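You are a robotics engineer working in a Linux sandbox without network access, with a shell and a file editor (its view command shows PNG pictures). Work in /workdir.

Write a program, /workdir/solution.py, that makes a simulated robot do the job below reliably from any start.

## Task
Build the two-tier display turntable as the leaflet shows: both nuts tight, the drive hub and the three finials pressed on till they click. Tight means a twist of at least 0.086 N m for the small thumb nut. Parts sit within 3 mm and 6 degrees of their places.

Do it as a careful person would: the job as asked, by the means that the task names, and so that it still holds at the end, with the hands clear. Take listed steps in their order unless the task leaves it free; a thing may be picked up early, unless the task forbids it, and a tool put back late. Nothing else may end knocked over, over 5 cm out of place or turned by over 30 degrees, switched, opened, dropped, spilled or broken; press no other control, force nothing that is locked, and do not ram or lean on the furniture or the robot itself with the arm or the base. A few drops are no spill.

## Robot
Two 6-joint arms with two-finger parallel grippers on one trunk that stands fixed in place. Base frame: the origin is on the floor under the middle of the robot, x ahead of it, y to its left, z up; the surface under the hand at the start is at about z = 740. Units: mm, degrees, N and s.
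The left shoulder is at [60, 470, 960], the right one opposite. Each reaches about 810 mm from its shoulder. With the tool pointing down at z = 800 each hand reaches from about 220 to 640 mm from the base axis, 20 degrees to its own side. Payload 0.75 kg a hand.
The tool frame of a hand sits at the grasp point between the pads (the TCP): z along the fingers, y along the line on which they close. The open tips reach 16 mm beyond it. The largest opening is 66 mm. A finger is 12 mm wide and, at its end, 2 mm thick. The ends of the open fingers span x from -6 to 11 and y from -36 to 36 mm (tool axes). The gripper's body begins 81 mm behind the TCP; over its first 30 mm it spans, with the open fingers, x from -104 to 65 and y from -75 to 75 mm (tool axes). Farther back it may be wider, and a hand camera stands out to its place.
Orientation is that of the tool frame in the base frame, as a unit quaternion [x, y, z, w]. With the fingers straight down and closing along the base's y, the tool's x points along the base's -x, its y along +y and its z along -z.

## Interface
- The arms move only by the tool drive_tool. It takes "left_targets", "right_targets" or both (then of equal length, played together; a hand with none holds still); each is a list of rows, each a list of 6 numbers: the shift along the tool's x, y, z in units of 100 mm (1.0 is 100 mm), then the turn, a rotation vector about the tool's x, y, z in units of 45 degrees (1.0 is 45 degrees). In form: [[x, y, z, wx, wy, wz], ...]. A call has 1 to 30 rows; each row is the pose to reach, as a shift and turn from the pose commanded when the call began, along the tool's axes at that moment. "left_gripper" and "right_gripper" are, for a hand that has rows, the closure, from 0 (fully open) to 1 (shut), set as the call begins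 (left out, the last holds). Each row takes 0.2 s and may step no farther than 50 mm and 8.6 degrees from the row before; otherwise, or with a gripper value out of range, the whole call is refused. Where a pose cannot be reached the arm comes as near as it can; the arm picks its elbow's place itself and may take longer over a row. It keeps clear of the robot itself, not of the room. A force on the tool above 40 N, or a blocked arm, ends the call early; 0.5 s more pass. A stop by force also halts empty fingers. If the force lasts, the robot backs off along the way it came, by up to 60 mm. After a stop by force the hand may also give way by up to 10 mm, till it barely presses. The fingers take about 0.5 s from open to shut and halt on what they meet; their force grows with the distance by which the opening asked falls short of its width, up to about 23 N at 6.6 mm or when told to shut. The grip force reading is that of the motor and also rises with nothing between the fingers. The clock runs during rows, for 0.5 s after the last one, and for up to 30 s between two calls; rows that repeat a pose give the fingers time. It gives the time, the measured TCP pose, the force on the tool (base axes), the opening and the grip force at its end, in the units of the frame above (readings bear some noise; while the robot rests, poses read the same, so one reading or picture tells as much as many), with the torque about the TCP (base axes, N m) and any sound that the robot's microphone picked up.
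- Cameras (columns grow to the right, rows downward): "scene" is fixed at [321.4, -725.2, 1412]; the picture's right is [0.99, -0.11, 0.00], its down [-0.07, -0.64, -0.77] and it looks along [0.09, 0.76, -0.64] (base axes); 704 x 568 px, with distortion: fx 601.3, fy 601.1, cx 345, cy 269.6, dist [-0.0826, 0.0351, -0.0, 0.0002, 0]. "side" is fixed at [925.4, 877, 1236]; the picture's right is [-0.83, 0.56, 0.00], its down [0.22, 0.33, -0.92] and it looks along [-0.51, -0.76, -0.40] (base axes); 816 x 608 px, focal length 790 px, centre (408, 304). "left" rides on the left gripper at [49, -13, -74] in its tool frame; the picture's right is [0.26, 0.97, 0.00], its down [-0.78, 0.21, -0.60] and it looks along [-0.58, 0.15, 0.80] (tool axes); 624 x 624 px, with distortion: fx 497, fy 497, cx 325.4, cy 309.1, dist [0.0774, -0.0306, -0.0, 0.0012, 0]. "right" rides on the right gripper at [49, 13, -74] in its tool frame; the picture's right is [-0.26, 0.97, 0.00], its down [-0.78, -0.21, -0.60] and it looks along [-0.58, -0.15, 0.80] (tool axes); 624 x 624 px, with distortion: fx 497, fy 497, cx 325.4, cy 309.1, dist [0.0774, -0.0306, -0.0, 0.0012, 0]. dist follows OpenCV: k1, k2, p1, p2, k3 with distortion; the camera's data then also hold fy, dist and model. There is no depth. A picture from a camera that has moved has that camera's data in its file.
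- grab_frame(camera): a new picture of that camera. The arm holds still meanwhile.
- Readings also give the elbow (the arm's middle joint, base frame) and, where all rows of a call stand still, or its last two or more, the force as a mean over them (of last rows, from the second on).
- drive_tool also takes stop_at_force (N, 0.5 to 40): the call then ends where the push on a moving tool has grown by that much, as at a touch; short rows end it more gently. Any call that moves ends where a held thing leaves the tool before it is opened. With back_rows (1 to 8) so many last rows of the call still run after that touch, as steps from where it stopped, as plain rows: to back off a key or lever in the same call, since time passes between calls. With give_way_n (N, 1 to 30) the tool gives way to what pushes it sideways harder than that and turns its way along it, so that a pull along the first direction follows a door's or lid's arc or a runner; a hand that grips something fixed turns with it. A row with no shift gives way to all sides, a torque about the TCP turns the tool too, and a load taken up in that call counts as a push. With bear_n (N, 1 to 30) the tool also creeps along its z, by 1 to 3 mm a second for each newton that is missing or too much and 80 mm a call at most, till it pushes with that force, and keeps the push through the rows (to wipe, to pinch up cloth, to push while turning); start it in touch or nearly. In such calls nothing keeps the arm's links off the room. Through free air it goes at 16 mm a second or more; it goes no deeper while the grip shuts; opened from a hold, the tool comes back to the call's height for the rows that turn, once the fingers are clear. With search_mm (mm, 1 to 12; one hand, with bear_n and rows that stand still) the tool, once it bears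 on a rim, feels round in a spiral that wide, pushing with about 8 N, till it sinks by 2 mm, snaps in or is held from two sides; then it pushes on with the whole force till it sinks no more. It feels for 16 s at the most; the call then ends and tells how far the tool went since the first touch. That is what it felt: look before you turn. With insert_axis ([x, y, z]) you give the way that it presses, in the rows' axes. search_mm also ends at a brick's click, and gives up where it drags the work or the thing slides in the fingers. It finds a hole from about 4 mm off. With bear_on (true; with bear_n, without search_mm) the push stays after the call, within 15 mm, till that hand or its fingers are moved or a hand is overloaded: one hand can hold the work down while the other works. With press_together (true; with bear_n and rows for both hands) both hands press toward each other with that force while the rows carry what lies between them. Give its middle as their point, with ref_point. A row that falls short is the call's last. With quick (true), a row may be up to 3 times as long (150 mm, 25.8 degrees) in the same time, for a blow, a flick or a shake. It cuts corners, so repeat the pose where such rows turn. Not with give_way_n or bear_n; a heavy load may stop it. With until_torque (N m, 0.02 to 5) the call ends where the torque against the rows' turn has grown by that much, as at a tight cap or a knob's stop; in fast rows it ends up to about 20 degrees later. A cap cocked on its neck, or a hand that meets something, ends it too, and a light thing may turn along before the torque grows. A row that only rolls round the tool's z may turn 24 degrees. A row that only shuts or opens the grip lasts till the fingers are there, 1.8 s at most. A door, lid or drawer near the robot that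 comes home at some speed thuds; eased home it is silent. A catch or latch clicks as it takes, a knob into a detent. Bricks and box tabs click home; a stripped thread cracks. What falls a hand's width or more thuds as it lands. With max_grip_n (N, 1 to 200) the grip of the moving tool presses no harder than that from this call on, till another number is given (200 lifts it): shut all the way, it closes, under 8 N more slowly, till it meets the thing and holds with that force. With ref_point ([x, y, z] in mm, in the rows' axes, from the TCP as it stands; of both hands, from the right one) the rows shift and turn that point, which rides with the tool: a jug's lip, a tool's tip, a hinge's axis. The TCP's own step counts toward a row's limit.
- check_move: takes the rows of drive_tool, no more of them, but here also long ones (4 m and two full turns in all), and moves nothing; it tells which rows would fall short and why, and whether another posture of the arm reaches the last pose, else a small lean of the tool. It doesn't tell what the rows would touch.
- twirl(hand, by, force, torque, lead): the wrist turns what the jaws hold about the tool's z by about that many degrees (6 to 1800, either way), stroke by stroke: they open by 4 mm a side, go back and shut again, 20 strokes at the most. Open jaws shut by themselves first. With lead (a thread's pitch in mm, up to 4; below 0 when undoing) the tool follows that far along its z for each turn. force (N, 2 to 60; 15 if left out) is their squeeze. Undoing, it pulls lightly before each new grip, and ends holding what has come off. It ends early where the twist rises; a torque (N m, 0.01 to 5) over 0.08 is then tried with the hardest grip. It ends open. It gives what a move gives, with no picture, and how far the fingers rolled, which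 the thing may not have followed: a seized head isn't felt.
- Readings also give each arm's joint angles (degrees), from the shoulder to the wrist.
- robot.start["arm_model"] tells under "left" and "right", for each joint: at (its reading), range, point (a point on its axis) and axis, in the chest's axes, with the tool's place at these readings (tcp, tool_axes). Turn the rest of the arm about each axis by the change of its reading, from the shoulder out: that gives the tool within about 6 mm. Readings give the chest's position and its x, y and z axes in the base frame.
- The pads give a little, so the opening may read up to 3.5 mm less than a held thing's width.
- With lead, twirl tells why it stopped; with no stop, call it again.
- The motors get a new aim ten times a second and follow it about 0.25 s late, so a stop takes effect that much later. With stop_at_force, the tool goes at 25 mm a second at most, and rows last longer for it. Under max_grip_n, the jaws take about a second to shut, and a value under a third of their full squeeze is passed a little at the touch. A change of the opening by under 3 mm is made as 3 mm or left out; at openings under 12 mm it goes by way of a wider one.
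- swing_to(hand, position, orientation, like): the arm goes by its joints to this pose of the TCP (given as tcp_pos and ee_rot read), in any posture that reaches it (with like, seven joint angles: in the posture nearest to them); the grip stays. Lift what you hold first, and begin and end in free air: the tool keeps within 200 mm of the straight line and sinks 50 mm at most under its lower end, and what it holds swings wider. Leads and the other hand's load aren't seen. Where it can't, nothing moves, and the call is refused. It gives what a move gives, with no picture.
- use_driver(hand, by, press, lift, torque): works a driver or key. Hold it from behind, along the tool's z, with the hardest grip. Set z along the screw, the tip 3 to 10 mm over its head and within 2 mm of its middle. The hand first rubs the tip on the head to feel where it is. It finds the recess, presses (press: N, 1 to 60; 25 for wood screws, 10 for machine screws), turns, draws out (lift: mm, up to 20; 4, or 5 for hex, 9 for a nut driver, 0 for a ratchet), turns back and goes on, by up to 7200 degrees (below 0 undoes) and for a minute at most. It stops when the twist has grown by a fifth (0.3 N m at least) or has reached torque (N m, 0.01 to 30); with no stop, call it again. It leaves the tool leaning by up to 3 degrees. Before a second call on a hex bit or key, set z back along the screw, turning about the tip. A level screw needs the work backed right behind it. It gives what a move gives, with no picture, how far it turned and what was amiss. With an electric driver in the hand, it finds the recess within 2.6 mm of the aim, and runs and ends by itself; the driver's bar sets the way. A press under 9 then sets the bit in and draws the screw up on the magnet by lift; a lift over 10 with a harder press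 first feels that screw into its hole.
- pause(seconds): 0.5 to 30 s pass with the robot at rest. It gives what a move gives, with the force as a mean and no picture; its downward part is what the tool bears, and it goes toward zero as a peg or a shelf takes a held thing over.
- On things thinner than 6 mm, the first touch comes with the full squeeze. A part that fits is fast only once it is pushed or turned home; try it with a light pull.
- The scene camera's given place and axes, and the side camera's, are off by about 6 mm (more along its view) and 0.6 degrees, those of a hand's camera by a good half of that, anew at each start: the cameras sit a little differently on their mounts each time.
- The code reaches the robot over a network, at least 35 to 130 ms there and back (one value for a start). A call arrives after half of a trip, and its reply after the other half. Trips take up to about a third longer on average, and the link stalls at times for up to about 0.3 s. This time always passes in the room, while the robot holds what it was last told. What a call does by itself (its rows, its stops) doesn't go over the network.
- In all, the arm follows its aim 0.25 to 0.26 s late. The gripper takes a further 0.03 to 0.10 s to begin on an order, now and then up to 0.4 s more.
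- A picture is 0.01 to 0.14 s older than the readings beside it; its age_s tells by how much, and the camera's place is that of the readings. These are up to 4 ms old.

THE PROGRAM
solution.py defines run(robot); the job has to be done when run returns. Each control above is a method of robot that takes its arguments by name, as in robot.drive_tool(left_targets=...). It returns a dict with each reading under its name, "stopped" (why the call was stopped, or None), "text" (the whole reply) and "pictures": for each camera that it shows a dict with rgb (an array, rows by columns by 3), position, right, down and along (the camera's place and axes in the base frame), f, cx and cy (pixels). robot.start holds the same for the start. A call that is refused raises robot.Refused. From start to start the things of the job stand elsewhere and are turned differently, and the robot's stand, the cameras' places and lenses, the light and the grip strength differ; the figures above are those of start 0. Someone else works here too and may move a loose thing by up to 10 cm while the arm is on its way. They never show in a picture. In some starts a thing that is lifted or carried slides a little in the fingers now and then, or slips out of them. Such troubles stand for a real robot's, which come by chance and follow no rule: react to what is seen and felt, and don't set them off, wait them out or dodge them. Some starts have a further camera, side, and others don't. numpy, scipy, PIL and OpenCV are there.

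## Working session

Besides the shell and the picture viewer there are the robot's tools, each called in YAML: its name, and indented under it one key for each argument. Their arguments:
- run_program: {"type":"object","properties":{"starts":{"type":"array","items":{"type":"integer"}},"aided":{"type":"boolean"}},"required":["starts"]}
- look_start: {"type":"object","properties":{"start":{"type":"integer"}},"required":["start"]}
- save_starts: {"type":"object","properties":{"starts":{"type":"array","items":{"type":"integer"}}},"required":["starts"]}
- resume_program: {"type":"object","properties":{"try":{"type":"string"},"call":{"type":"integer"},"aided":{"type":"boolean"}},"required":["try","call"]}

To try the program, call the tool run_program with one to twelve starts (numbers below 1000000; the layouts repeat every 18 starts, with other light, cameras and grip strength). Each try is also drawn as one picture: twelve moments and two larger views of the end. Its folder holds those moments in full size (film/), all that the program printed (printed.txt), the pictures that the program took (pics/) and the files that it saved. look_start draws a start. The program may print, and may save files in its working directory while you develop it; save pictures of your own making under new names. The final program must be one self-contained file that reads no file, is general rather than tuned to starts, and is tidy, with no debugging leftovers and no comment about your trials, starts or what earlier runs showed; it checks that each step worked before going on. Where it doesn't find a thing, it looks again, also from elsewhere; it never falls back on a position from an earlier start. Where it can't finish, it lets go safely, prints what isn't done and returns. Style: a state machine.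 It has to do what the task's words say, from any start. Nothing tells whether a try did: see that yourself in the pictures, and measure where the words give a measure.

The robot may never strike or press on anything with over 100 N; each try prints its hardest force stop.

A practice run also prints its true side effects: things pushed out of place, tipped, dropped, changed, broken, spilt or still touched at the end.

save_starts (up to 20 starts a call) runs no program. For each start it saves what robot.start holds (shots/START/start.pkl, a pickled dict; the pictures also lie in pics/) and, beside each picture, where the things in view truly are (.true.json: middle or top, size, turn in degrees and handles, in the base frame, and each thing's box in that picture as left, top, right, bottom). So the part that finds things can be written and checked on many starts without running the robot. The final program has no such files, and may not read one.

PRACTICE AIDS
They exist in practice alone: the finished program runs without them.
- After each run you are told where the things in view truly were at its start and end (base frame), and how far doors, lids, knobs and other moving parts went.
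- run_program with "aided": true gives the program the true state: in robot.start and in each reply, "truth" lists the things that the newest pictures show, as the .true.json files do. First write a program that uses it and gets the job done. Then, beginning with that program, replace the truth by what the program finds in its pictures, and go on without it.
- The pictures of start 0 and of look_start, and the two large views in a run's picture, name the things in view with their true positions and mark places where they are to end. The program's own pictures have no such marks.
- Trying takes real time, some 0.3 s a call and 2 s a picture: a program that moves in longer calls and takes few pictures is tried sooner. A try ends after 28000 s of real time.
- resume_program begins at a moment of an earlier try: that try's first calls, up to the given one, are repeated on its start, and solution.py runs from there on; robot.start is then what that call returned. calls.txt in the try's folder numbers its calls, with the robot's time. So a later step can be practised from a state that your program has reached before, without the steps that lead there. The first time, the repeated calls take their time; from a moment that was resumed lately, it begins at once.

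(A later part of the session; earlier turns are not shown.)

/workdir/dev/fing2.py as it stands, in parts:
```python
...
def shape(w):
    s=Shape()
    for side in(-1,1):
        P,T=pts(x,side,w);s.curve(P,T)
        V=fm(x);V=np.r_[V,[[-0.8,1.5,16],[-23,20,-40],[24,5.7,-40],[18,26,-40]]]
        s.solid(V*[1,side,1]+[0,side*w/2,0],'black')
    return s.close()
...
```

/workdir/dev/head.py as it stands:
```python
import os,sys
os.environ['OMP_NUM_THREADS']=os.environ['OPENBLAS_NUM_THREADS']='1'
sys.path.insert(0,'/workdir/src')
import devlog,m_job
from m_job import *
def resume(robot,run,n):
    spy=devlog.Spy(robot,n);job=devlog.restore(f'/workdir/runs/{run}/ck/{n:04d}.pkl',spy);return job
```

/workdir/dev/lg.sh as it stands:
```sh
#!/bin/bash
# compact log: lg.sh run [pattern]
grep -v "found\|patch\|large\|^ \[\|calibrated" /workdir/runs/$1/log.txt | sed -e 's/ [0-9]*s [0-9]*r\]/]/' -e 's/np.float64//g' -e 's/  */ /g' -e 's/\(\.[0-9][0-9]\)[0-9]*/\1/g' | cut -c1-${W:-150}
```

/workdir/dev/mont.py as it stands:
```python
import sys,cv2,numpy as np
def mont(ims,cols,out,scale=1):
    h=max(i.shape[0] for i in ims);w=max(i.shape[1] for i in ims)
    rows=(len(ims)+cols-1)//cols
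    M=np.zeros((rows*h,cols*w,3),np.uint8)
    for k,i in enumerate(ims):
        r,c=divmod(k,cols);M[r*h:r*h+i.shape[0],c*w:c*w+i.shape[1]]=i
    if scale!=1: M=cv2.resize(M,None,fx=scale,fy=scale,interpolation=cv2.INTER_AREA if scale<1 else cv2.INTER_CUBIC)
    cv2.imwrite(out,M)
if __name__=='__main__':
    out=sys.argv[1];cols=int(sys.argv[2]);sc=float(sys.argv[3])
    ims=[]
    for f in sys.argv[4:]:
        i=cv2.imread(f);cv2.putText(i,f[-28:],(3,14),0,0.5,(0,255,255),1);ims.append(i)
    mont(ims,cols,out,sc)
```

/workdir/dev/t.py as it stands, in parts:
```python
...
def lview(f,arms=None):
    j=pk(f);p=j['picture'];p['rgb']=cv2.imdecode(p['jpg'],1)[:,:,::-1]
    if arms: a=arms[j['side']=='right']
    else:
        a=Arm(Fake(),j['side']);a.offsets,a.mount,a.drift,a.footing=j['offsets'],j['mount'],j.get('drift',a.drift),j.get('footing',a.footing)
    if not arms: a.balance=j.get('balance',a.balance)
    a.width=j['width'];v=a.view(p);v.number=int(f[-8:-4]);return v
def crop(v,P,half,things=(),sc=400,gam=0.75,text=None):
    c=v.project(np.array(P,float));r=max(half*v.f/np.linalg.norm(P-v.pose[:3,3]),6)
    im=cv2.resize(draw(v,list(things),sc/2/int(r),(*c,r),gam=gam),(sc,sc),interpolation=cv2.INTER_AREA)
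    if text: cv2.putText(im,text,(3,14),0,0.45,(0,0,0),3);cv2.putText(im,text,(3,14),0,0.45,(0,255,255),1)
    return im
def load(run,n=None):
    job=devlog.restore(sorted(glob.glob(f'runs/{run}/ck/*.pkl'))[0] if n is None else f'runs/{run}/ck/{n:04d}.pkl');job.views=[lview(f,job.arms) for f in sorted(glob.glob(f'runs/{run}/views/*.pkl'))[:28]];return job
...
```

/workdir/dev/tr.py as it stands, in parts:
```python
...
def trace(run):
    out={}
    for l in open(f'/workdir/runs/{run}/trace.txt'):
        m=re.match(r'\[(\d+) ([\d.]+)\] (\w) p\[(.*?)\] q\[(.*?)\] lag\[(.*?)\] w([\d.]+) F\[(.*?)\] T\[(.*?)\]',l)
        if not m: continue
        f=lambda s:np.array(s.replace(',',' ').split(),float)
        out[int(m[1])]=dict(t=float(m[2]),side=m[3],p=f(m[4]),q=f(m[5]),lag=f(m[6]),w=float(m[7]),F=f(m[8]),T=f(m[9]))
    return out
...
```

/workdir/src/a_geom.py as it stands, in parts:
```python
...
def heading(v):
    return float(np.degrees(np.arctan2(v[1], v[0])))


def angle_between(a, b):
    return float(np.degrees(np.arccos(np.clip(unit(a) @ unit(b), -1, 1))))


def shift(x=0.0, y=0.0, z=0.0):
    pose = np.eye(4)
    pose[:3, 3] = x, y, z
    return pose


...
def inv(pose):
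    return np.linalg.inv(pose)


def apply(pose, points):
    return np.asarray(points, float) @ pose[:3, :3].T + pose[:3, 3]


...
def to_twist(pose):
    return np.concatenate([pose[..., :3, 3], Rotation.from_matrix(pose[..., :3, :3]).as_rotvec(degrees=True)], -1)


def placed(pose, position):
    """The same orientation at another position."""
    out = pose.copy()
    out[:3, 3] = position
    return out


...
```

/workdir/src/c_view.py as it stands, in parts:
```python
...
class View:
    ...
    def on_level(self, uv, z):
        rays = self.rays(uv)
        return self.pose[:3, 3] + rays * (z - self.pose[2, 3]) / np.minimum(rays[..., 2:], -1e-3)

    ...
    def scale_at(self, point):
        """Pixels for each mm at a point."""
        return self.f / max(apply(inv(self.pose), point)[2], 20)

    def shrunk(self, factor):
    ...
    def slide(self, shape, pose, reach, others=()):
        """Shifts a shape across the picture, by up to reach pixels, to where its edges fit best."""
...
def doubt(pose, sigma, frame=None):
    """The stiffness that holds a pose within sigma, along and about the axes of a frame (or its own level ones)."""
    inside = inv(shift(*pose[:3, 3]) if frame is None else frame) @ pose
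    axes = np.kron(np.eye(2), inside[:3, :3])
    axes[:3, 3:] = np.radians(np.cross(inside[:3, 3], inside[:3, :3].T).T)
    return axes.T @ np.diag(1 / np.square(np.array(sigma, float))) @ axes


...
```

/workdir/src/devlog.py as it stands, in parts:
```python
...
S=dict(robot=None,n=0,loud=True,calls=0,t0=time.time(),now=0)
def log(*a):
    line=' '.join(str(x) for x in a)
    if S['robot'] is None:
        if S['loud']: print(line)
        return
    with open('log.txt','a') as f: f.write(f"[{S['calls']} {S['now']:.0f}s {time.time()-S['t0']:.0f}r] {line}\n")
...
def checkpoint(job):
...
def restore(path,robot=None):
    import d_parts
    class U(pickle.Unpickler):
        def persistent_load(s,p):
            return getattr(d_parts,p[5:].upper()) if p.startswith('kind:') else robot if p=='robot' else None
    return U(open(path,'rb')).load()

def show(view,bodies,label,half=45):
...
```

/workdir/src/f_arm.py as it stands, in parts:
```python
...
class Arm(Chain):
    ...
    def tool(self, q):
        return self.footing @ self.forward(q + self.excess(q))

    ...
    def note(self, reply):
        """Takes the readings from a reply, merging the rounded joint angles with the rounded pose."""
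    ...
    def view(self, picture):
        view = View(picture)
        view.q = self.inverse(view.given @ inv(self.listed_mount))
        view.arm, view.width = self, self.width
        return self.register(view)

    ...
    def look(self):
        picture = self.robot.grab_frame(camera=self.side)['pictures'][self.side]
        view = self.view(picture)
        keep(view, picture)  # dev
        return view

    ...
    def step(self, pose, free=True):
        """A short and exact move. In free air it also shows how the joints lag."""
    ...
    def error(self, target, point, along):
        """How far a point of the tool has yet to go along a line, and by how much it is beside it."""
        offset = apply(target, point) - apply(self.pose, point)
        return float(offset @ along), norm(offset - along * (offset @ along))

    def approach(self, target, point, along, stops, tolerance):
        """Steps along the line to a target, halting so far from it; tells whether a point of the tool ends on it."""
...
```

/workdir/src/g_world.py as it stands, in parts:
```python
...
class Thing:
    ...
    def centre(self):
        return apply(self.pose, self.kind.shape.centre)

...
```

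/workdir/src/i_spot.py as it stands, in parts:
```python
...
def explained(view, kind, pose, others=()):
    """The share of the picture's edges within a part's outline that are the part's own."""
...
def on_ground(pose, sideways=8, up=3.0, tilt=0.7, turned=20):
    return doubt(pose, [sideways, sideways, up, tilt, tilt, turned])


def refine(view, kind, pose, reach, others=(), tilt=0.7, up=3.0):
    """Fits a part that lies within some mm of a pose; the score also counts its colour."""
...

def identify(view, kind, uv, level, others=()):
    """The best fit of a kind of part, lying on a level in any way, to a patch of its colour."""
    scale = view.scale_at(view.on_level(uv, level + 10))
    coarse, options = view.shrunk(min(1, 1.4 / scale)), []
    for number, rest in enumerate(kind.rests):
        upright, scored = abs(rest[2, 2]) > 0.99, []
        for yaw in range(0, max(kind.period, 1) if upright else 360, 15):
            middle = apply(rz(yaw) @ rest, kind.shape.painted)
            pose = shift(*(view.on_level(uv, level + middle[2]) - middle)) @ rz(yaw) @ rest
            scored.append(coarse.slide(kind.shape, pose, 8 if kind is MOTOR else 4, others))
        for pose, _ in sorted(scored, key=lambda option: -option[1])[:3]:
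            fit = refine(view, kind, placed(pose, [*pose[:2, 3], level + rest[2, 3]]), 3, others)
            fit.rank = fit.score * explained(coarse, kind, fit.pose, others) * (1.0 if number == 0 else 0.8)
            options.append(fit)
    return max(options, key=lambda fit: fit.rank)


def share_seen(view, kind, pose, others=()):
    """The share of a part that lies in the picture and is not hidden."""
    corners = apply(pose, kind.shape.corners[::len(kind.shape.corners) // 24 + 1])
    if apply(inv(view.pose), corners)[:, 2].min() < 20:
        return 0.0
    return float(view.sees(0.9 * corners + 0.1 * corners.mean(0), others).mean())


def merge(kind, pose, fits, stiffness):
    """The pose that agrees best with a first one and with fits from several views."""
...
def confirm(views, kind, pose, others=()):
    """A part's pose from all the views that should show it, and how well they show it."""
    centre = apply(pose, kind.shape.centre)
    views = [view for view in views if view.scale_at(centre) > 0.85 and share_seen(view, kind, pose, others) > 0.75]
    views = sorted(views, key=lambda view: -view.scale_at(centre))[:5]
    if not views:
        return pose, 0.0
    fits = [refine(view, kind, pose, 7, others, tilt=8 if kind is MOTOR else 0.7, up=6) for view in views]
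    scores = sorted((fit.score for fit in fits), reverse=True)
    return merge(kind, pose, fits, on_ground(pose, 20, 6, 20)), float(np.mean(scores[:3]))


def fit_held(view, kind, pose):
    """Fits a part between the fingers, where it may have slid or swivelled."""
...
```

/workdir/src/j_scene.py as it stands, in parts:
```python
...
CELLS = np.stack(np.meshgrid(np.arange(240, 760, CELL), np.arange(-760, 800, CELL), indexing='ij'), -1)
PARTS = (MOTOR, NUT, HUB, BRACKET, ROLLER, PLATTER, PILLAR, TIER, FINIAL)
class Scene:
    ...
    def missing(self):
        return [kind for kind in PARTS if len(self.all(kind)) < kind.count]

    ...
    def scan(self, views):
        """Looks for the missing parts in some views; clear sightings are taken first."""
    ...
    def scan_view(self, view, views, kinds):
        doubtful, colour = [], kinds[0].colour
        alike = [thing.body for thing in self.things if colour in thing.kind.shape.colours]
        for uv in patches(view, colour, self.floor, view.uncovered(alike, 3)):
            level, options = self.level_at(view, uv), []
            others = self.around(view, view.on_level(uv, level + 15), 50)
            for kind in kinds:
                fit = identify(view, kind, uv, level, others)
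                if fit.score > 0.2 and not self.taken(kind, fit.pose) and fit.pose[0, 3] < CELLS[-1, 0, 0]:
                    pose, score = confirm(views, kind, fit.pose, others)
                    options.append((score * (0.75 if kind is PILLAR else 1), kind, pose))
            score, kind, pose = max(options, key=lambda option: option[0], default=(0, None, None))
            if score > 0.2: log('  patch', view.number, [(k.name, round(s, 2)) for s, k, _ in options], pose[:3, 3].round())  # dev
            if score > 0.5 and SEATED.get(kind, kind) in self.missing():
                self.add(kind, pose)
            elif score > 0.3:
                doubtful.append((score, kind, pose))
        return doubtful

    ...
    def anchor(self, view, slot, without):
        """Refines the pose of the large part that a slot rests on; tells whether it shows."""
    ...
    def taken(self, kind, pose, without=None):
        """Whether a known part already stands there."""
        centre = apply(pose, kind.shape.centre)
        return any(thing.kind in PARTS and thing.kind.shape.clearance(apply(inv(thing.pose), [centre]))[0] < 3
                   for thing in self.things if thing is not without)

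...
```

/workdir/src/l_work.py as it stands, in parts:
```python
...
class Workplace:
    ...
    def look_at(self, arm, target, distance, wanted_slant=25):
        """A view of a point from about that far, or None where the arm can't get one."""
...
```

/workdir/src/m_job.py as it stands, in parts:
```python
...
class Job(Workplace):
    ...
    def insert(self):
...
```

```bash
cd /workdir && cat dev/t.py | head -60; grep -n "hub" runs/019_start*/log.txt | cut -c1-150; cat src/b_shape.py | sed -n 1,127p | grep -n "def \|class "
```

```text
import sys;sys.path.insert(0,'/workdir/src');sys.path.insert(0,'/workdir/dev')
import pickle,glob,time,json
from m_job import *
import devlog
from mont import mont
from d import pk,draw,top
class Fake:
    Refused=RuntimeError
    def __init__(s,n=1): s.start=pk(f'/workdir/shots/{n}/start.pkl')
def lview(f,arms=None):
    j=pk(f);p=j['picture'];p['rgb']=cv2.imdecode(p['jpg'],1)[:,:,::-1]
    if arms: a=arms[j['side']=='right']
    else:
        a=Arm(Fake(),j['side']);a.offsets,a.mount,a.drift,a.footing=j['offsets'],j['mount'],j.get('drift',a.drift),j.get('footing',a.footing)
    if not arms: a.balance=j.get('balance',a.balance)
    a.width=j['width'];v=a.view(p);v.number=int(f[-8:-4]);return v
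def crop(v,P,half,things=(),sc=400,gam=0.75,text=None):
    c=v.project(np.array(P,float));r=max(half*v.f/np.linalg.norm(P-v.pose[:3,3]),6)
    im=cv2.resize(draw(v,list(things),sc/2/int(r),(*c,r),gam=gam),(sc,sc),interpolation=cv2.INTER_AREA)
    if text: cv2.putText(im,text,(3,14),0,0.45,(0,0,0),3);cv2.putText(im,text,(3,14),0,0.45,(0,255,255),1)
    return im
def load(run,n=None):
    job=devlog.restore(sorted(glob.glob(f'runs/{run}/ck/*.pkl'))[0] if n is None else f'runs/{run}/ck/{n:04d}.pkl');job.views=[lview(f,job.arms) for f in sorted(glob.glob(f'runs/{run}/views/*.pkl'))[:28]];return job
def truth(start):
    out={}
    for f in glob.glob(f'shots/{start%18}/pics/*true.json'):
        j=json.load(open(f))
        for t in j if isinstance(j,list) else j['things']: out[(t['name'],*t['centre'])]=t
    return list(out.values())
runs/019_start1/log.txt:28:[63 111s 115r]   patch 14 [('hub', 0.66)] [330. 141. 753.]
runs/019_start1/log.txt:29:[63 111s 115r] found hub [330. 141. 761.] [ -0.  -0. 108.]
runs/019_start5/log.txt:28:[64 116s 118r]   patch 14 [('hub', 0.7)] [546. -26. 747.]
runs/019_start5/log.txt:29:[64 116s 118r] found hub [546. -26. 754.] [ -0.  -0. 107.]
runs/019_start8/log.txt:27:[62 95s 101r]   patch 10 [('hub', 0.66)] [353. 283. 756.]
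runs/019_start8/log.txt:28:[62 95s 101r] found hub [353. 283. 749.] [150.  99.  -0.]
8:class Shape:
11:    def __init__(self, spacing=1.5):
15:    def solid(self, corners, colour=None):
19:    def curve(self, points, tangents, crease=False):
22:    def count(self, length):
25:    def line(self, a, b, crease=False):
31:    def circle(self, r, z, at=np.eye(4), start=0.0, end=360.0):
37:    def prism(self, outline, z0, z1, colour=None, at=np.eye(4), edges=True):
44:    def box(self, x0, x1, y0, y1, z0, z1, colour=None, at=np.eye(4), edges=True):
47:    def lathe(self, profile, colour=None, at=np.eye(4), rims=None):
61:    def ball(self, r, z, colour=None):
67:    def close(self):
87:    def clearance(self, points):
92:    def outline(self, eye):
114:    def cast(self, eye, rays, shrink=0.0):
```

```bash
cd /workdir && export OMP_NUM_THREADS=1 && cat > dev/h1.py <<'E'
from t import *
devlog.S['loud']=False
ims=[]
for run in ('019_start8','019_start5'):
    job=load(run);hub=job.scene.all(HUB)[0]
    vs=sorted([v for v in job.views if share_seen(v,HUB,hub.pose)>0.8],key=lambda v:-v.scale_at(hub.centre))[:5]
    for v in vs:
        ims.append(crop(v,hub.centre,24,[],240,text=f'{v.number}'))
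mont(ims,5,'/tmp/m.jpg')
E
python dev/h1.py
```

```text
(no output)
```

View /tmp/m.jpg

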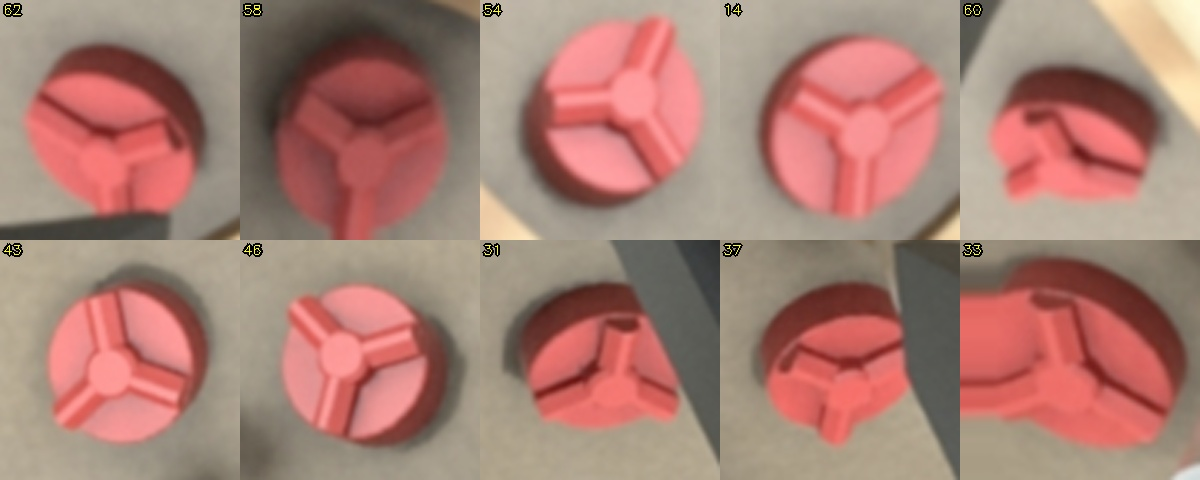

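```bash
cd /workdir && python - <<'E'
s=open('src/i_spot.py').read()
old=s[s.index('def identify('):s.index('def share_seen(')]
new='''def identify(view, kind, uv, level, others=()):
    """Fits of a kind of part to a patch of its colour: lying on a level as usual, and in any way that fits better."""
    scale = view.scale_at(view.on_level(uv, level + 10))
    coarse, options = view.shrunk(min(1, 1.4 / scale)), []
    for rest in kind.rests:
        upright, scored, fits = abs(rest[2, 2]) > 0.99, [], []
        for yaw in range(0, max(kind.period, 1) if upright else 360, 15):
            middle = apply(rz(yaw) @ rest, kind.shape.painted)
            pose = shift(*(view.on_level(uv, level + middle[2]) - middle)) @ rz(yaw) @ rest
            scored.append(coarse.slide(kind.shape, pose, 8 if kind is MOTOR else 4, others))
        for pose, _ in sorted(scored, key=lambda option: -option[1])[:3]:
            fits.append(refine(view, kind, placed(pose, [*pose[:2, 3], level + rest[2, 3]]), 3, others))
            fits[-1].rank = fits[-1].score * explained(coarse, kind, fits[-1].pose, others)
        options.append(max(fits, key=lambda fit: fit.rank))
    rivals = sorted((fit for fit in options[1:] if fit.rank > options[0].rank), key=lambda fit: -fit.rank)
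    return options[:1] + rivals[:2]


'''
s=s.replace(old,new)
s=s.replace('''    scores = sorted((fit.score for fit in fits), reverse=True)
    return merge(kind, pose, fits, on_ground(pose, 20, 6, 20)), float(np.mean(scores[:3]))
''','''    best = sorted(zip(fits, views), key=lambda pair: -pair[0].score)[:3]
    shares = [explained(view.shrunk(1.4 / view.scale_at(centre)), kind, fit.pose, others) for fit, view in best]
    found = Fit(merge(kind, pose, fits, on_ground(pose, 20, 6, 20)), np.mean([fit.score for fit, _ in best]), 0, None)
    found.rank = found.score * np.mean(shares)
    return found
''').replace('''    if not views:
        return pose, 0.0
''','''    if not views:
        return Fit(pose, 0.0, 0, None)
''').replace('''"""A part's pose from all the views that should show it, and how well they show it."""''','''"""A part's fit to all the views that should show it."""''')
open('src/i_spot.py','w').write(s)
s=open('src/j_scene.py').read()
old=s[s.index('            for kind in kinds:\n                fit = identify'):s.index('            if score > 0.5 and SEATED')]
new='''            for kind in kinds:
                for number, fit in enumerate(identify(view, kind, uv, level, others)):
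                    if fit.score > 0.2 and not self.taken(kind, fit.pose) and fit.pose[0, 3] < CELLS[-1, 0, 0]:
                        fit = confirm(views, kind, fit.pose, others)
                        usual = number == 0 and kind not in SEATS
                        options.append((fit.rank * (1 if usual else 0.8), fit.score, kind, fit.pose))
            _, score, kind, pose = max(options, key=lambda option: option[0], default=(0, 0, None, None))
            if score > 0.2: log('  patch', view.number, [(k.name, round(s, 2), round(r, 2)) for r, s, k, _ in options], pose[:3, 3].round())  # dev
'''
s=s.replace(old,new)
open('src/j_scene.py','w').write(s)
E
cat > dev/s2.py <<'E'
from t import *
for run in sys.argv[1:]:
    job=load(run);sc=job.scene;sc.things=sc.things[:3];t=time.time();L=[]
    devlog.log.__code__;import j_scene;j_scene.log=lambda *a:L.append(a)
    sc.scan(job.views)
    print(run,round(time.time()-t),'s missing',[k.name for k in sc.missing()])
    for a in L:
        if a[0]=='  patch' and len(a[2])>1: print('   ',' '.join(f'{n}:{s:.2f}/{r:.2f}' for n,s,r in a[2]),a[3])
    print('   odd:',[(t.kind.name,t.centre.round().tolist(),round(angle_between(t.pose[:3,2],UP))) for t in sc.things if t.kind in PARTS and abs(angle_between(t.pose[:3,2],UP)-90*(t.kind is ROLLER))>8])
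E
export OMP_NUM_THREADS=1; python dev/s2.py 019_start8 019_start1
```

```text
large platter 0 0.74 0.68 537 [490.08 686.71 751.68   0.21  -0.01  68.51]
019_start8 15 s missing []
    hub:0.68/0.57 hub:0.66/0.31 hub:0.23/0.12 [353. 283. 747.]
    cradled:0.44/0.36 roller:0.27/0.16 [365. -30. 748.]
    cradled:0.47/0.38 roller:0.34/0.20 [365.  27. 748.]
    cradled:0.49/0.40 roller:0.35/0.21 [364.  85. 747.]
    cradled:0.54/0.44 roller:0.40/0.24 [363. 143. 747.]
    cradled:0.51/0.42 roller:0.36/0.21 [364.  85. 747.]
    cradled:0.50/0.41 roller:0.35/0.20 [365.  27. 748.]
    cradled:0.47/0.39 roller:0.32/0.19 [365. -30. 748.]
    cradled:0.47/0.39 roller:0.31/0.18 [365. -30. 748.]
    nut:0.33/0.24 finial:0.65/0.29 [667. 125. 747.]
    nut:0.65/0.52 finial:0.53/0.23 [293. 312. 747.]
    nut:0.30/0.17 finial:0.61/0.30 [ 362. -111.  748.]
    nut:0.27/0.15 finial:0.53/0.25 [299.  15. 748.]
    nut:0.57/0.45 finial:0.35/0.14 [364. 186. 747.]
    standing:0.24/0.14 pillar:0.00/0.00 [374. 340. 746.]
   odd: []
large platter 6 0.7 0.34 542 [ 646.26 -710.31  754.9    -0.14   -0.05   59.72]
large platter 12 0.56 0.7 491 [520.98 425.64 758.67  -4.46   3.67  76.59]
019_start1 16 s missing []
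    cradled:0.47/0.37 roller:0.34/0.19 [ 360. -246.  754.]
    cradled:0.55/0.45 roller:0.44/0.26 [ 360. -188.  754.]
    cradled:0.48/0.39 roller:0.33/0.19 [ 361. -130.  754.]
    cradled:0.50/0.41 roller:0.32/0.19 [362. -72. 754.]
    cradled:0.51/0.41 roller:0.21/0.11 [ 361. -130.  754.]
    nut:0.23/0.16 nut:0.29/0.16 finial:0.53/0.25 finial:0.27/0.14 [ 397. -225.  754.]
    nut:0.24/0.13 finial:0.55/0.26 finial:0.34/0.17 [ 444. -119.  754.]
    nut:0.68/0.57 finial:0.34/0.15 [ 537. -326.  753.]
    nut:0.26/0.18 finial:0.68/0.28 [ 431. -282.  754.]
    nut:0.39/0.32 finial:0.33/0.17 [ 429. -334.  754.]
    nut:0.47/0.38 finial:0.31/0.14 finial:0.21/0.08 [ 430. -334.  754.]
    nut:0.45/0.37 finial:0.31/0.13 finial:0.24/0.13 [ 430. -333.  753.]
    standing:0.65/0.50 pillar:0.00/0.00 [ 501. -169.  754.]
   odd: []
```

```bash
cd /workdir && sed -i 's/found.rank = found.score \* np.mean(shares)/found.rank = found.score * np.sqrt(np.mean(shares))/' src/i_spot.py && cat > solution.py <<'E'
import sys;sys.path.insert(0,'/workdir/dev')
from head import *
def run(robot):
    job=resume(robot,'022_start8',297);R=devlog.S['robot'];sc=job.scene
    hub=sc.all(HUB)[0];sc.things.remove(hub);arm=job.arms[0]
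    sc.scan([job.look_at(arm,hub.centre,170)])
    st=job.choose
    while st!=job.insert: st=st()
    move,arm,thing=job.move,job.move.arm,job.move.thing
    target, point = move.goal @ inv(move.held), move.held[:3, 3]
    arm.approach(target, point, -UP, move.slot.entry + np.array([9, 5, 2]), 0.7)
    def state(n):
        v=arm.look();sc.anchor(v,move.slot,thing);slot=move.slot.pose@rz(heading((inv(move.slot.pose)@move.goal)[:,0]));h=(arm.pose@move.held)[2,3]-slot[2,3]
        fit=max([v.shrunk(0.6).fit(HUB.shape,slot@shift(z=z),doubt(slot,[0.6,0.6,6,2,2,3]),(3,2,1.3)) for z in (h-1,h+1,h+3,h+5)],key=lambda f:f.score)
        log(n,np.round(arm.error(target, point, -UP), 2),'seen',round(fit.score,2),to_twist(inv(slot)@fit.pose).round(1),'F',arm.reply['left_contact_force'],'lag',(arm.q-arm.aim).round(1),arm.width)
        show(v,[(HUB.shape,fit.pose),move.slot.parent.body],'hub')
    for h in (9,5,1):
        arm.step(shift(z=h) @ target, False);state(f'down {h}')
    checkpoint(job)
    for f in (4,8,12,16,20,24,28):
        r=R.drive_tool(left_targets=[[0]*6]*15,bear_n=f);arm.note(r);trace(arm);state(f'bear {f}')
E
```

```text
(no output)
```

resume_program:
  try: "022_start8"
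  call: 297

```text
start 8: the program ran to its end; ended at 541 s after 40 calls; force stops 0; side effects: sp motor is still touched; sp hub is still touched; picture: runs/024_start8/film.png
truly, at the start (base frame, mm): green gear motor middle [590.0, 114.0, 767.0], turned -90.0 degrees; roller bracket middle [619.0, 384.0, 766.0], turned 107.0 degrees; orange roller middle [365.0, 135.0, 762.0], turned -170.0 degrees; roller bracket middle [364.0, 335.0, 766.0], turned 81.0 degrees; orange roller middle [365.0, 77.0, 762.0], turned -170.0 degrees; roller bracket middle [372.0, 516.0, 766.0], turned -170.0 degrees; orange roller middle [365.0, 19.0, 762.0], turned -170.0 degrees; roller bracket middle [352.0, 573.0, 766.0], turned -54.0 degrees; orange roller middle [365.0, -39.0, 762.0], turned -170.0 degrees; black platter middle [499.0, 676.0, 765.0], turned 98.0 degrees; pillar middle [505.0, 140.0, 788.0], turned -90.0 degrees; pillar middle [505.0, 90.0, 788.0], turned -90.0 degrees; pillar middle [505.0, 40.0, 788.0], turned -90.0 degrees; white upper tier middle [595.0, -20.0, 771.0], turned -90.0 degrees; small thumb nut middle [297.0, 305.0, 755.0], turned -16.0 degrees; small thumb nut middle [366.0, 178.0, 755.0], turned -127.0 degrees
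truly, at the end (base frame, mm): green gear motor middle [490.0, 265.0, 779.0], turned -90.0 degrees; roller bracket middle [619.0, 384.0, 766.0], turned 107.0 degrees; orange roller middle [365.0, 135.0, 762.0], turned -141.0 degrees; roller bracket middle [364.0, 335.0, 766.0], turned 81.0 degrees; orange roller middle [365.0, 77.0, 762.0], turned -141.0 degrees; roller bracket middle [372.0, 516.0, 766.0], turned -170.0 degrees; orange roller middle [365.0, 19.0, 762.0], turned -140.0 degrees; roller bracket middle [352.0, 573.0, 766.0], turned -54.0 degrees; orange roller middle [365.0, -39.0, 762.0], turned -141.0 degrees; black platter middle [499.0, 676.0, 765.0], turned 98.0 degrees; pillar middle [505.0, 140.0, 788.0], turned -90.0 degrees; pillar middle [505.0, 90.0, 788.0], turned -90.0 degrees; pillar middle [505.0, 40.0, 788.0], turned -90.0 degrees; white upper tier middle [595.0, -20.0, 771.0], turned -90.0 degrees; small thumb nut middle [519.0, 275.0, 787.0], turned -9.0 degrees; small thumb nut middle [461.0, 276.0, 787.0], turned -97.0 degrees
```

```bash
cd /workdir && W=200 dev/lg.sh 024_start8 | grep -v "anchor\|step\|again" | sed -e 's/^\[[0-9]*\]//' -e 's/the commanded.*//'; python dev/mont.py /tmp/m.jpg 4 0.55 $(ls runs/024_start8/dbg/*_hub.jpg | sed -n '1p;3p;6p;10p')
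```

```text
 plan hub [353. 283. 754.] left to [486. 300. 783.] True costs 0.3 0.1 tilt 5
 relocate hub 0.65 294 [-0.03 -0.21 -0.04 0.06 0.14 0.49]
 grip at [0.39 1.51]
 gripped 27.1 28.1
 lifted 27.1 [ 0.84 -0.83 29.96]
 held 0.57 [-1.02 -0.62 0.06 0.46 0.94 -0.08]
 down 9 [10.76 0.17] seen 0.61 [ 0.3 0.2 9.2 -0.1 -0. 0. ] F [1.5, -0.9, 9.5] lag [ 0.1 0.1 -0.3 -0.1 0.4 -0.5] 27.1
 down 5 [7.52 1.23] seen 0.61 [-0.2 -0.3 10.3 -0.5 0.1 -0. ] F [1.0, 1.0, 7.3] lag [-0.2 0.1 -0.1 0.3 0.3 -0.5] 27.1
 down 1 [7.32 1.4 ] seen 0.62 [-0.2 -0.3 10.2 -0.5 0.2 0.1] F [0.3, 0.7, 15.1] lag [-0.2 -0.3 -0.4 0.1 0.7 -0.5] 27.1
 bear 4 [0.35 1.6 ] seen 0.61 [-0.1 -0.6 3.2 -0.5 0.2 -0. ] F [6.4, -0.7, 8.2] lag [-0.2 0.5 -0.3 -0. 0. -0.5] 27.1
 bear 8 [0.14 1.65] seen 0.61 [-0.1 -0.6 3. -0.4 0.2 -0.1] F [7.1, -1.5, 11.0] lag [-0.2 0.5 -0.3 0. -0.1 -0.5] 27.1
 bear 12 [0.03 1.86] seen 0.62 [-0.1 -0.6 2.9 0.1 0.2 -0.2] F [4.6, -0.7, 15.4] lag [-0.2 0.5 -0.3 0. -0.2 -0.5] 27.1
 bear 16 [-0.22 2.13] seen 0.61 [-0.1 -0.7 2.9 0.2 -0.1 0. ] F [1.4, 1.3, 19.2] lag [-0.2 0.5 -0.2 -0. -0.4 -0.5] 27.1
 bear 20 [-0.8 2.41] seen 0.62 [-0.1 -0.7 2.9 0.6 -0.1 -0.1] F [-0.7, 0.9, 22.5] lag [-0.2 0.4 -0. -0. -0.8 -0.5] 27.1
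 REPLY drive_tool None ['heard: snap']
 bear 24 [-7.58 4.36] seen 0.44 [ 0.1 -0.8 1.9 -4.3 0.9 0.6] F [-5.4, 3.6, 24.5] lag [-0.3 1. 0.4 -0.1 -2.4 -0.5] 27.1
 bear 28 [-9.7 5.3] seen 0.37 [ 0.2 -0.1 2.7 -6.8 0.9 2.3] F [-7.7, 4.4, 32.0] lag [-0.3 1.2 0.6 -0.1 -3. -0.5] 27.1
```

View /tmp/m.jpg

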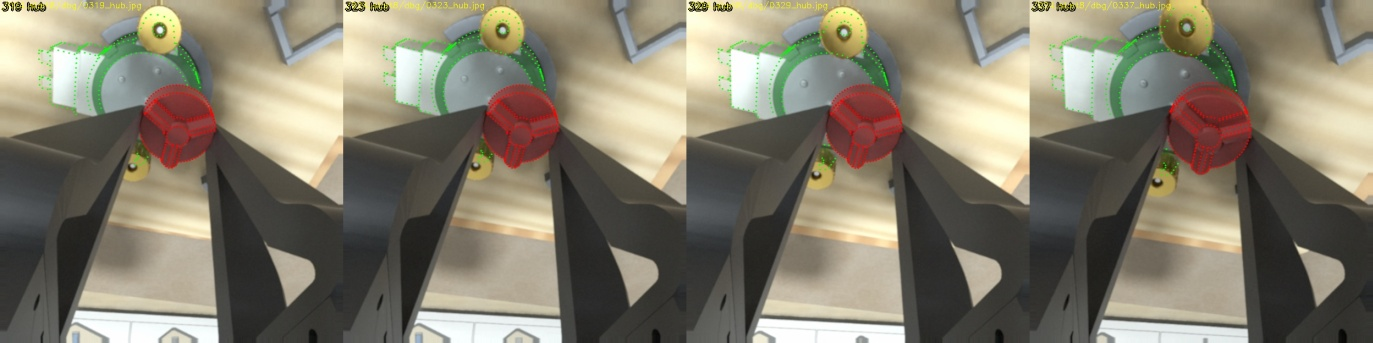

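```bash
cd /workdir && export OMP_NUM_THREADS=1 && cat > dev/h2.py <<'E'
from t import *
devlog.S['loud']=False
job=devlog.restore(sorted(glob.glob('runs/024_start8/ck/*'))[-1]);move=job.move;sc=job.scene;ims=[]
print('held',to_twist(move.held))
for f in sorted(glob.glob('runs/024_start8/views/*'))[2:]:
    v=lview(f,job.arms);fit=fit_held(v,HUB,v.tool@move.held);move.thing.pose=fit.pose
    sc.anchor(v,move.slot,move.thing)
    print(v.number,round(fit.score,2),'in tool',(inv(v.tool)@fit.pose)[:3,3].round(1),'slot in tool',(inv(v.tool)@move.slot.pose)[:3,3].round(1),'hub-slot',(fit.pose-move.slot.pose)[:3,3].round(1),'base',to_twist(inv(sc.things[0].slot.pose)@sc.things[0].pose).round(1))
    if v.number in (314,315,319,323,329,335,337): ims.append(crop(v,apply(fit.pose,HUB.shape.centre),26,[(HUB.shape,fit.pose)],420,text=str(v.number)))
mont(ims[:6],3,'/tmp/m.jpg')
E
python dev/h2.py
```

```text
held [  4.19  -0.08  18.81 154.64  88.78   5.17]
312 0.57 in tool [ 4.2 -0.1 18.8] slot in tool [ 3.5  1.9 42.6] hub-slot [ 1.2 -2.  23.9] base [-1.  -0.1  2.4  0.3 -0.1 -0.3]
319 0.55 in tool [ 4.2 -0.1 18.7] slot in tool [ 3.3 -0.4 27.7] hub-slot [-0.4  0.2  9. ] base [-0.7 -0.3  3.9 -0.1 -0.4 -0. ]
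321 0.55 in tool [ 4.2 -0.1 18.7] slot in tool [ 3.9 -0.  28.7] hub-slot [ 0.1 -0.1 10. ] base [-0.2  0.2  0.2  0.1  0.2 -1.3]
323 0.56 in tool [ 4.2 -0.1 18.7] slot in tool [ 4.2 -0.1 28.8] hub-slot [ 0.4 -0.  10.1] base [-0.2  0.1 -0.2  0.  -0.  -0.5]
325 0.55 in tool [ 4.3 -0.1 18.7] slot in tool [ 4.7 -0.4 21.7] hub-slot [0.6 0.3 3. ] base [-0.7  0.  -0.2  0.  -0.  -0.5]
327 0.55 in tool [ 4.3 -0.1 18.7] slot in tool [ 4.7 -0.4 21.5] hub-slot [0.6 0.3 2.8] base [-0.7  0.  -0.3  0.  -0.  -0.5]
329 0.56 in tool [ 4.3 -0.1 18.6] slot in tool [ 4.8 -0.4 21.4] hub-slot [0.6 0.3 2.8] base [-0.1 -0.2 -0.2  0.  -0.  -0.5]
331 0.56 in tool [ 4.4 -0.1 18.5] slot in tool [ 4.9 -0.4 21.3] hub-slot [0.7 0.3 2.8] base [ 0.  -0.2 -0.3  0.  -0.  -0.5]
333 0.56 in tool [ 4.7 -0.1 18. ] slot in tool [ 5.2 -0.4 20.8] hub-slot [0.7 0.4 2.7] base [ 0.2 -0.2 -0.4  0.  -0.  -0.4]
335 0.55 in tool [ 7.1 -0.1 12. ] slot in tool [ 7.5 -0.6 13.9] hub-slot [0.4 0.5 2. ] base [ 0.1 -0.3 -0.2  0.  -0.  -0.4]
337 0.56 in tool [ 7.8 -0.1 10.1] slot in tool [ 8.1 -0.5 12. ] hub-slot [0.4 0.5 1.9] base [ 0.4 -0.3 -0.4  0.   0.  -0.4]
```

View /tmp/m.jpg

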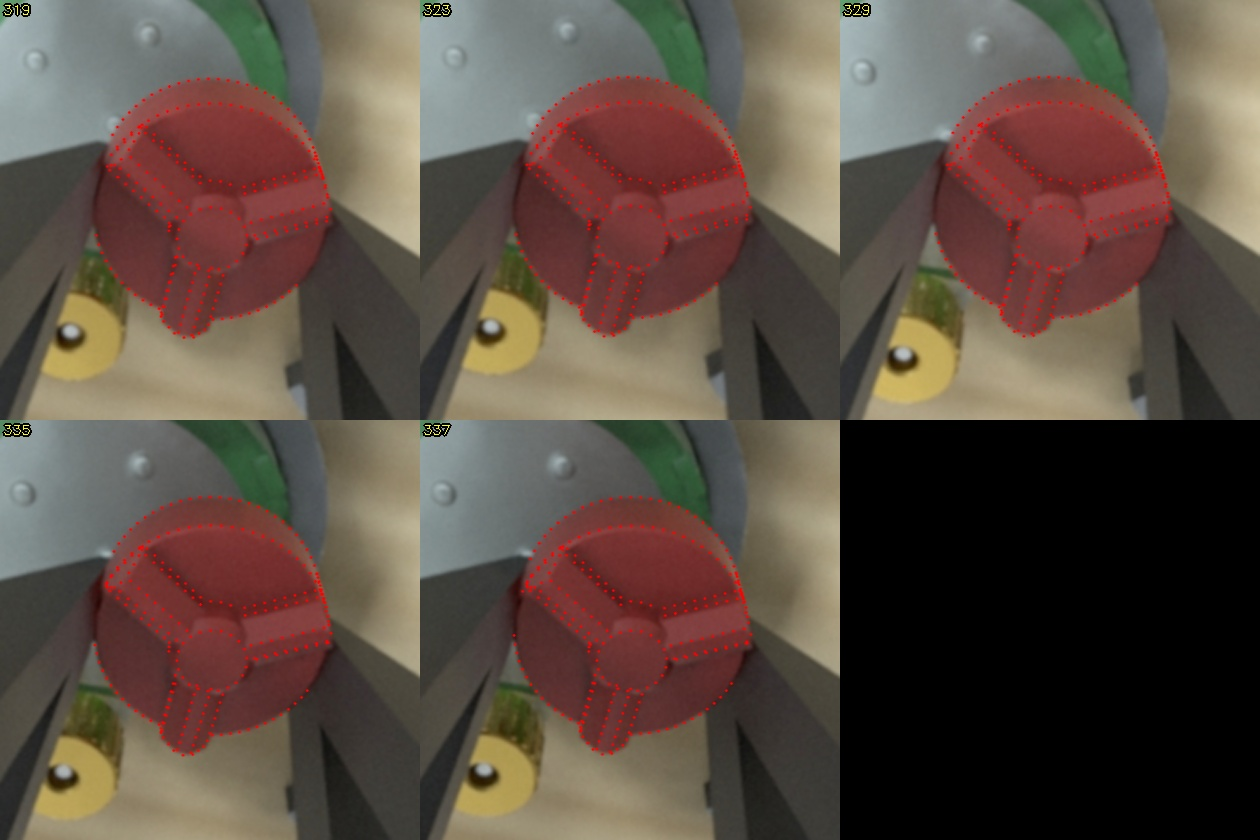

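```bash
cd /workdir && dev/lg.sh 024_start8 | grep anchor | head -4;  python dev/mont.py /tmp/m.jpg 2 0.9 runs/024_start8/dbg/0312_anchor.jpg runs/024_start8/dbg/0319_anchor.jpg; sed -n 62,127p src/b_shape.py
```

```text
[312] anchor base 0.56 177 [-1.02 -0.09 2.41 0.26 -0.09 -0.32]
[319] anchor base 0.52 154 [-0.71 -0.26 3.71 -0.07 -0.31 -0.06]
[321] anchor base 0.73 153 [-0.42 0.1 0.03 0.03 -0.04 -0.47]
[323] anchor base 0.75 144 [-0.21 0.06 -0.16 0.02 -0.01 -0.47]
        a, b = np.meshgrid(np.radians(np.arange(0, 360, 30)), np.radians([-60, -30, 0, 30, 60]))
        points = np.c_[(np.cos(a) * np.cos(b)).ravel(), (np.sin(a) * np.cos(b)).ravel(), np.sin(b).ravel()]
        self.solid(r * np.r_[points, [UP, -UP]] + z * UP, colour)
        self.balls.append((r, z * UP))

    def close(self):
        """Works out the solids' faces and drops the edges that are buried or flush."""
        faces = [np.unique(ConvexHull(s).equations.round(4), axis=0) for s in self.solids]
        self.faces = np.concatenate(faces).astype(np.float32)
        self.first = np.cumsum([0] + [len(f) for f in faces[:-1]])
        self.corners = np.concatenate(self.solids)
        self.centre = (self.corners.min(0) + self.corners.max(0)) / 2
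        self.radius = np.linalg.norm(self.corners - self.centre, axis=1).max()
        painted = np.concatenate([s for s, colour in zip(self.solids, self.colours) if colour] or self.solids)
        self.painted = (painted.min(0) + painted.max(0)) / 2
        self.cones = np.reshape(self.cones, (-1, 8))
        lines = np.concatenate(self.lines) if self.lines else np.zeros((0, 7))
        u = unit(np.cross(lines[:, 3:6], [0.31, 0.55, 0.77]))
        v = np.cross(lines[:, 3:6], u)
        probes = [lines[:, :3] + 0.2 * (u * np.cos(a) + v * np.sin(a)) for a in np.arange(12) * np.pi / 6]
        filled = sum((self.clearance(p) < 0).astype(int) for p in probes)
        self.kept = (lines[:, 6] == 0) | ((filled != 6) & (filled < 12))
        self.edges = lines[self.kept, :6]
        return self

    def clearance(self, points):
        """About how far each point lies outside the shape (below 0: inside)."""
        d = points @ self.faces[:, :3].T + self.faces[:, 3]
        return np.maximum.reduceat(d, self.first, axis=1).min(1)

    def outline(self, eye):
        """Points and tangents of all edges, with the outlines of round solids as seen from eye."""
        centre, axis, r, slope = self.cones[:, :3], self.cones[:, 3:6], self.cones[:, 6], self.cones[:, 7]
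        height = ((eye - centre) * axis).sum(1)
        aside = eye - centre - height[:, None] * axis
        cos = (r + slope * height) / np.maximum(np.linalg.norm(aside, axis=1), 1e-6)
        sin = np.sqrt(np.maximum(1 - cos**2, 0))
        parts, real = [self.edges], [np.ones(len(self.edges), bool)]
        for side in (-1, 1):
            out = unit(aside) * cos[:, None] + side * np.cross(axis, unit(aside)) * sin[:, None]
            parts.append(np.c_[centre + r[:, None] * out, unit(axis + slope[:, None] * out)])
            real.append(np.abs(cos) < 0.999)
        for r, centre in self.balls:
            a = np.arange(40) * np.pi / 20
            lean = r / norm(eye - centre)
            axes = swing(UP, eye - centre)[:3, :3].T
            out = np.c_[np.sqrt(1 - lean**2) * np.c_[np.cos(a), np.sin(a)], lean + 0 * a] @ axes
            parts.append(np.c_[centre + r * out, np.c_[-np.sin(a), np.cos(a), 0 * a] @ axes])
            real.append(np.ones(len(a), bool))
        edges = np.concatenate(parts)
        return edges[:, :3], edges[:, 3:], np.concatenate(real)

    def cast(self, eye, rays, shrink=0.0):
        """For unit rays from eye: the distance to the first solid (inf: none) and that solid's number."""
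        distance, which = np.full(len(rays), np.inf), np.zeros(len(rays), int)
        to_centre = self.centre - eye
        near = to_centre @ to_centre - (rays @ to_centre)**2 < self.radius**2
        if near.any():
            slope = rays[near].astype(np.float32) @ self.faces[:, :3].T
            slope[slope == 0] = 1e-9
            t = -(self.faces[:, :3] @ eye + self.faces[:, 3] + shrink).astype(np.float32) / slope
            enter = np.maximum.reduceat(np.where(slope < 0, t, -np.inf), self.first, axis=1)
            leave = np.minimum.reduceat(np.where(slope > 0, t, np.inf), self.first, axis=1)
            enter[(enter >= leave) | (leave <= 0)] = np.inf
            distance[near], which[near] = enter.min(1), enter.argmin(1)
        return distance, which
```

View /tmp/m.jpg

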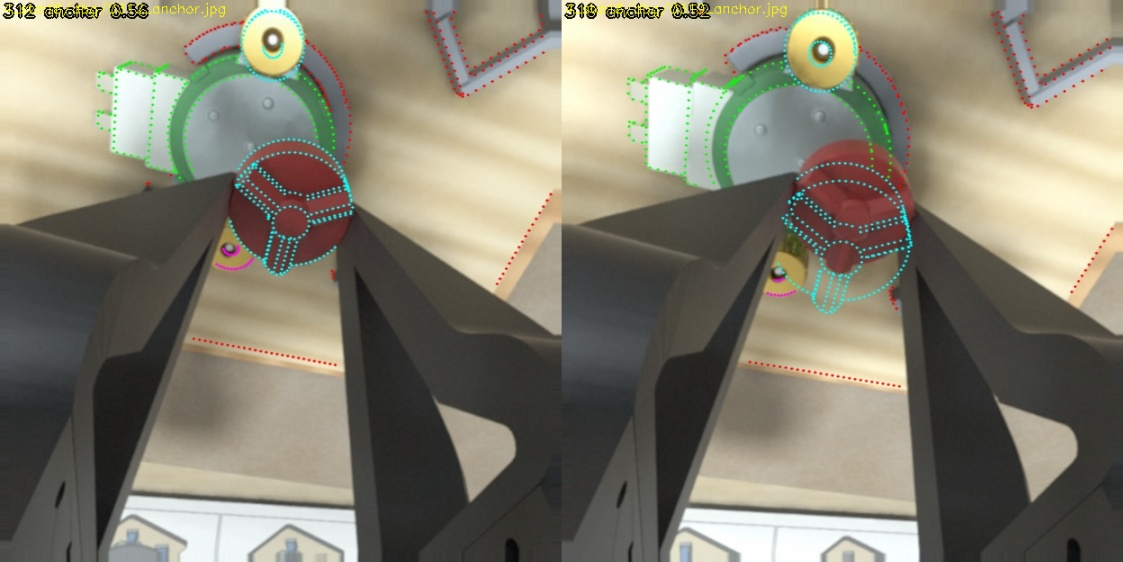

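```bash
cd /workdir && cp -r src bak/src_024 && cat src/h_find.py | sed -n 1,75p && python - <<'E'
s=open('src/b_shape.py').read()
s+='''

class Group:
    """Several shapes, at poses in a common frame, that are fitted as one."""

    def __init__(self, bodies):
        self.bodies = bodies
        self.colours = [colour for shape, _ in bodies for colour in shape.colours]

    def outline(self, eye):
        parts = []
        for shape, pose in self.bodies:
            points, tangents, real = shape.outline(apply(inv(pose), eye))
            parts.append((apply(pose, points), tangents @ pose[:3, :3].T, real))
        return [np.concatenate(column) for column in zip(*parts)]

    def cast(self, eye, rays, shrink=0.0):
        nearest, which, first = np.full(len(rays), np.inf), np.zeros(len(rays), int), 0
        for shape, pose in self.bodies:
            distance, solid = shape.cast(apply(inv(pose), eye), rays @ pose[:3, :3], shrink)
            which = np.where(distance < nearest, first + solid, which)
            nearest, first = np.minimum(nearest, distance), first + len(shape.colours)
        return nearest, which
'''
open('src/b_shape.py','w').write(s)
E
```

```text
from g_world import *  # dev

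# ---------------------------------------------------------------------------
# Finding large things in pictures, and calibrating the arms on them
# ---------------------------------------------------------------------------

MAT_COLOUR = np.array([1.12, 1.0, 0.825])


def peaks(view, kind, level, face, yaws, count=3):
    """Likely poses of a flat thing at a level, from the edges of its face at that height."""
    grid = np.stack(np.meshgrid(*[np.arange(-450, 450, 2.5)] * 2, [0], indexing='ij'), -1)[:, :, 0]
    grid += view.on_level(view.middle, level + face)
    uv = view.project(grid)
    lab = sample(cv2.GaussianBlur(view.lab, (0, 0), 1.2), uv)
    gx, gy = np.gradient(lab, axis=(0, 1))
    scale = view.bare_of_fingers(uv) / ((gx**2 + gy**2).sum(2) + (0.04 * (lab[..., 0] + 30))**2)
    fields = [cv2.GaussianBlur(np.float32(f.sum(2) * scale), (0, 0), 1.0) for f in (gx**2 - gy**2, 2 * gx * gy)]
    edges = kind.shape.edges
    edges = edges[(np.abs(edges[:, 2] - face) < 4.5) & (np.abs(edges[:, 5]) < 0.1)]
    reach = int(np.abs(edges[:, :2]).max() * 1.45 / 2.5) + 1
    best, best_yaw = np.full(uv.shape[:2], -1.0), np.zeros(uv.shape[:2])
    for yaw in yaws:
        cells = np.round(apply(rz(yaw), edges[:, :3])[:, :2] / 2.5).astype(int) + reach
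        angle = 2 * (np.arctan2(edges[:, 4], edges[:, 3]) + np.radians(yaw + 90))
        score = 0
        for field, weight in zip(fields, (np.cos(angle), np.sin(angle))):
            kernel = np.zeros((2 * reach + 1,) * 2, np.float32)
            np.add.at(kernel, tuple(cells.T), weight / len(edges))
            score = score + cv2.filter2D(field, -1, kernel, borderType=cv2.BORDER_CONSTANT)
        best_yaw[score > best] = yaw
        best = np.maximum(best, score)
    found = []
    for _ in range(count):
        i, j = np.unravel_index(best.argmax(), best.shape)
        found.append((float(best[i, j]), shift(*grid[i, j, :2], level) @ rz(best_yaw[i, j])))
        best[max(i - 8, 0):i + 9, max(j - 8, 0):j + 9] = -1
    return found


def best_yaw(view, kind, pose, others=()):
    """A disc's pose, turned about its axis to where its three holes or sleeves show."""
    edges = view.edges(kind.shape, pose, others)
    holes = kind.shape.edges[np.abs(np.linalg.norm(kind.shape.edges[:, :2], axis=1) - PILLAR_RADIUS) < 10]
    holes = Edges(holes[:, :3], holes[:, 3:], [np.full(len(holes), None)] * 2, None)
    if len(edges.points) < 8:
        return pose
    scores = []
    for yaw in range(-60, 60, 2):
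        seen = view.bare_of_fingers(view.project(apply(pose @ rz(yaw), holes.points)))
        scores.append((view.match(holes, pose @ rz(yaw), 1.5)[2] * seen).sum())
    return pose @ rz(2 * int(np.argmax(scores)) - 60)


def fit_large(view, kind, guess, reach, others=()):
    """A large thing in a view, from a guess that may be off by some pixels and, at first, in size."""
    best = None
    for nearer in (0, 12, -12, 24, -24):
        towards = unit(view.pose[:3, 3] - guess[:3, 3]) * nearer
        pose = view.slide(kind.shape, shift(*towards) @ guess, reach, others)[0]
        loose = doubt(pose, [20, 20, 20, 6, 6, 6])
        pose = view.fit(kind.shape, pose, loose, (10, 8, 6, 4, 3, 2, 1.5), others).pose
        if kind is not BASE:
            pose = best_yaw(view, kind, pose, others)
        fit = view.fit(kind.shape, pose, loose, (3, 1.5, 1.2), others)
        if best is None or fit.score > best.score:
            best = fit
        if best.score > 0.55:
            break
    return best


def find_large(views, kind):
    """The best sighting of the base, the platter or the tier in some views, as (view, fit), or None."""
    face = {BASE: 4, PLATTER: 6, TIER: 4.9}[kind]
```

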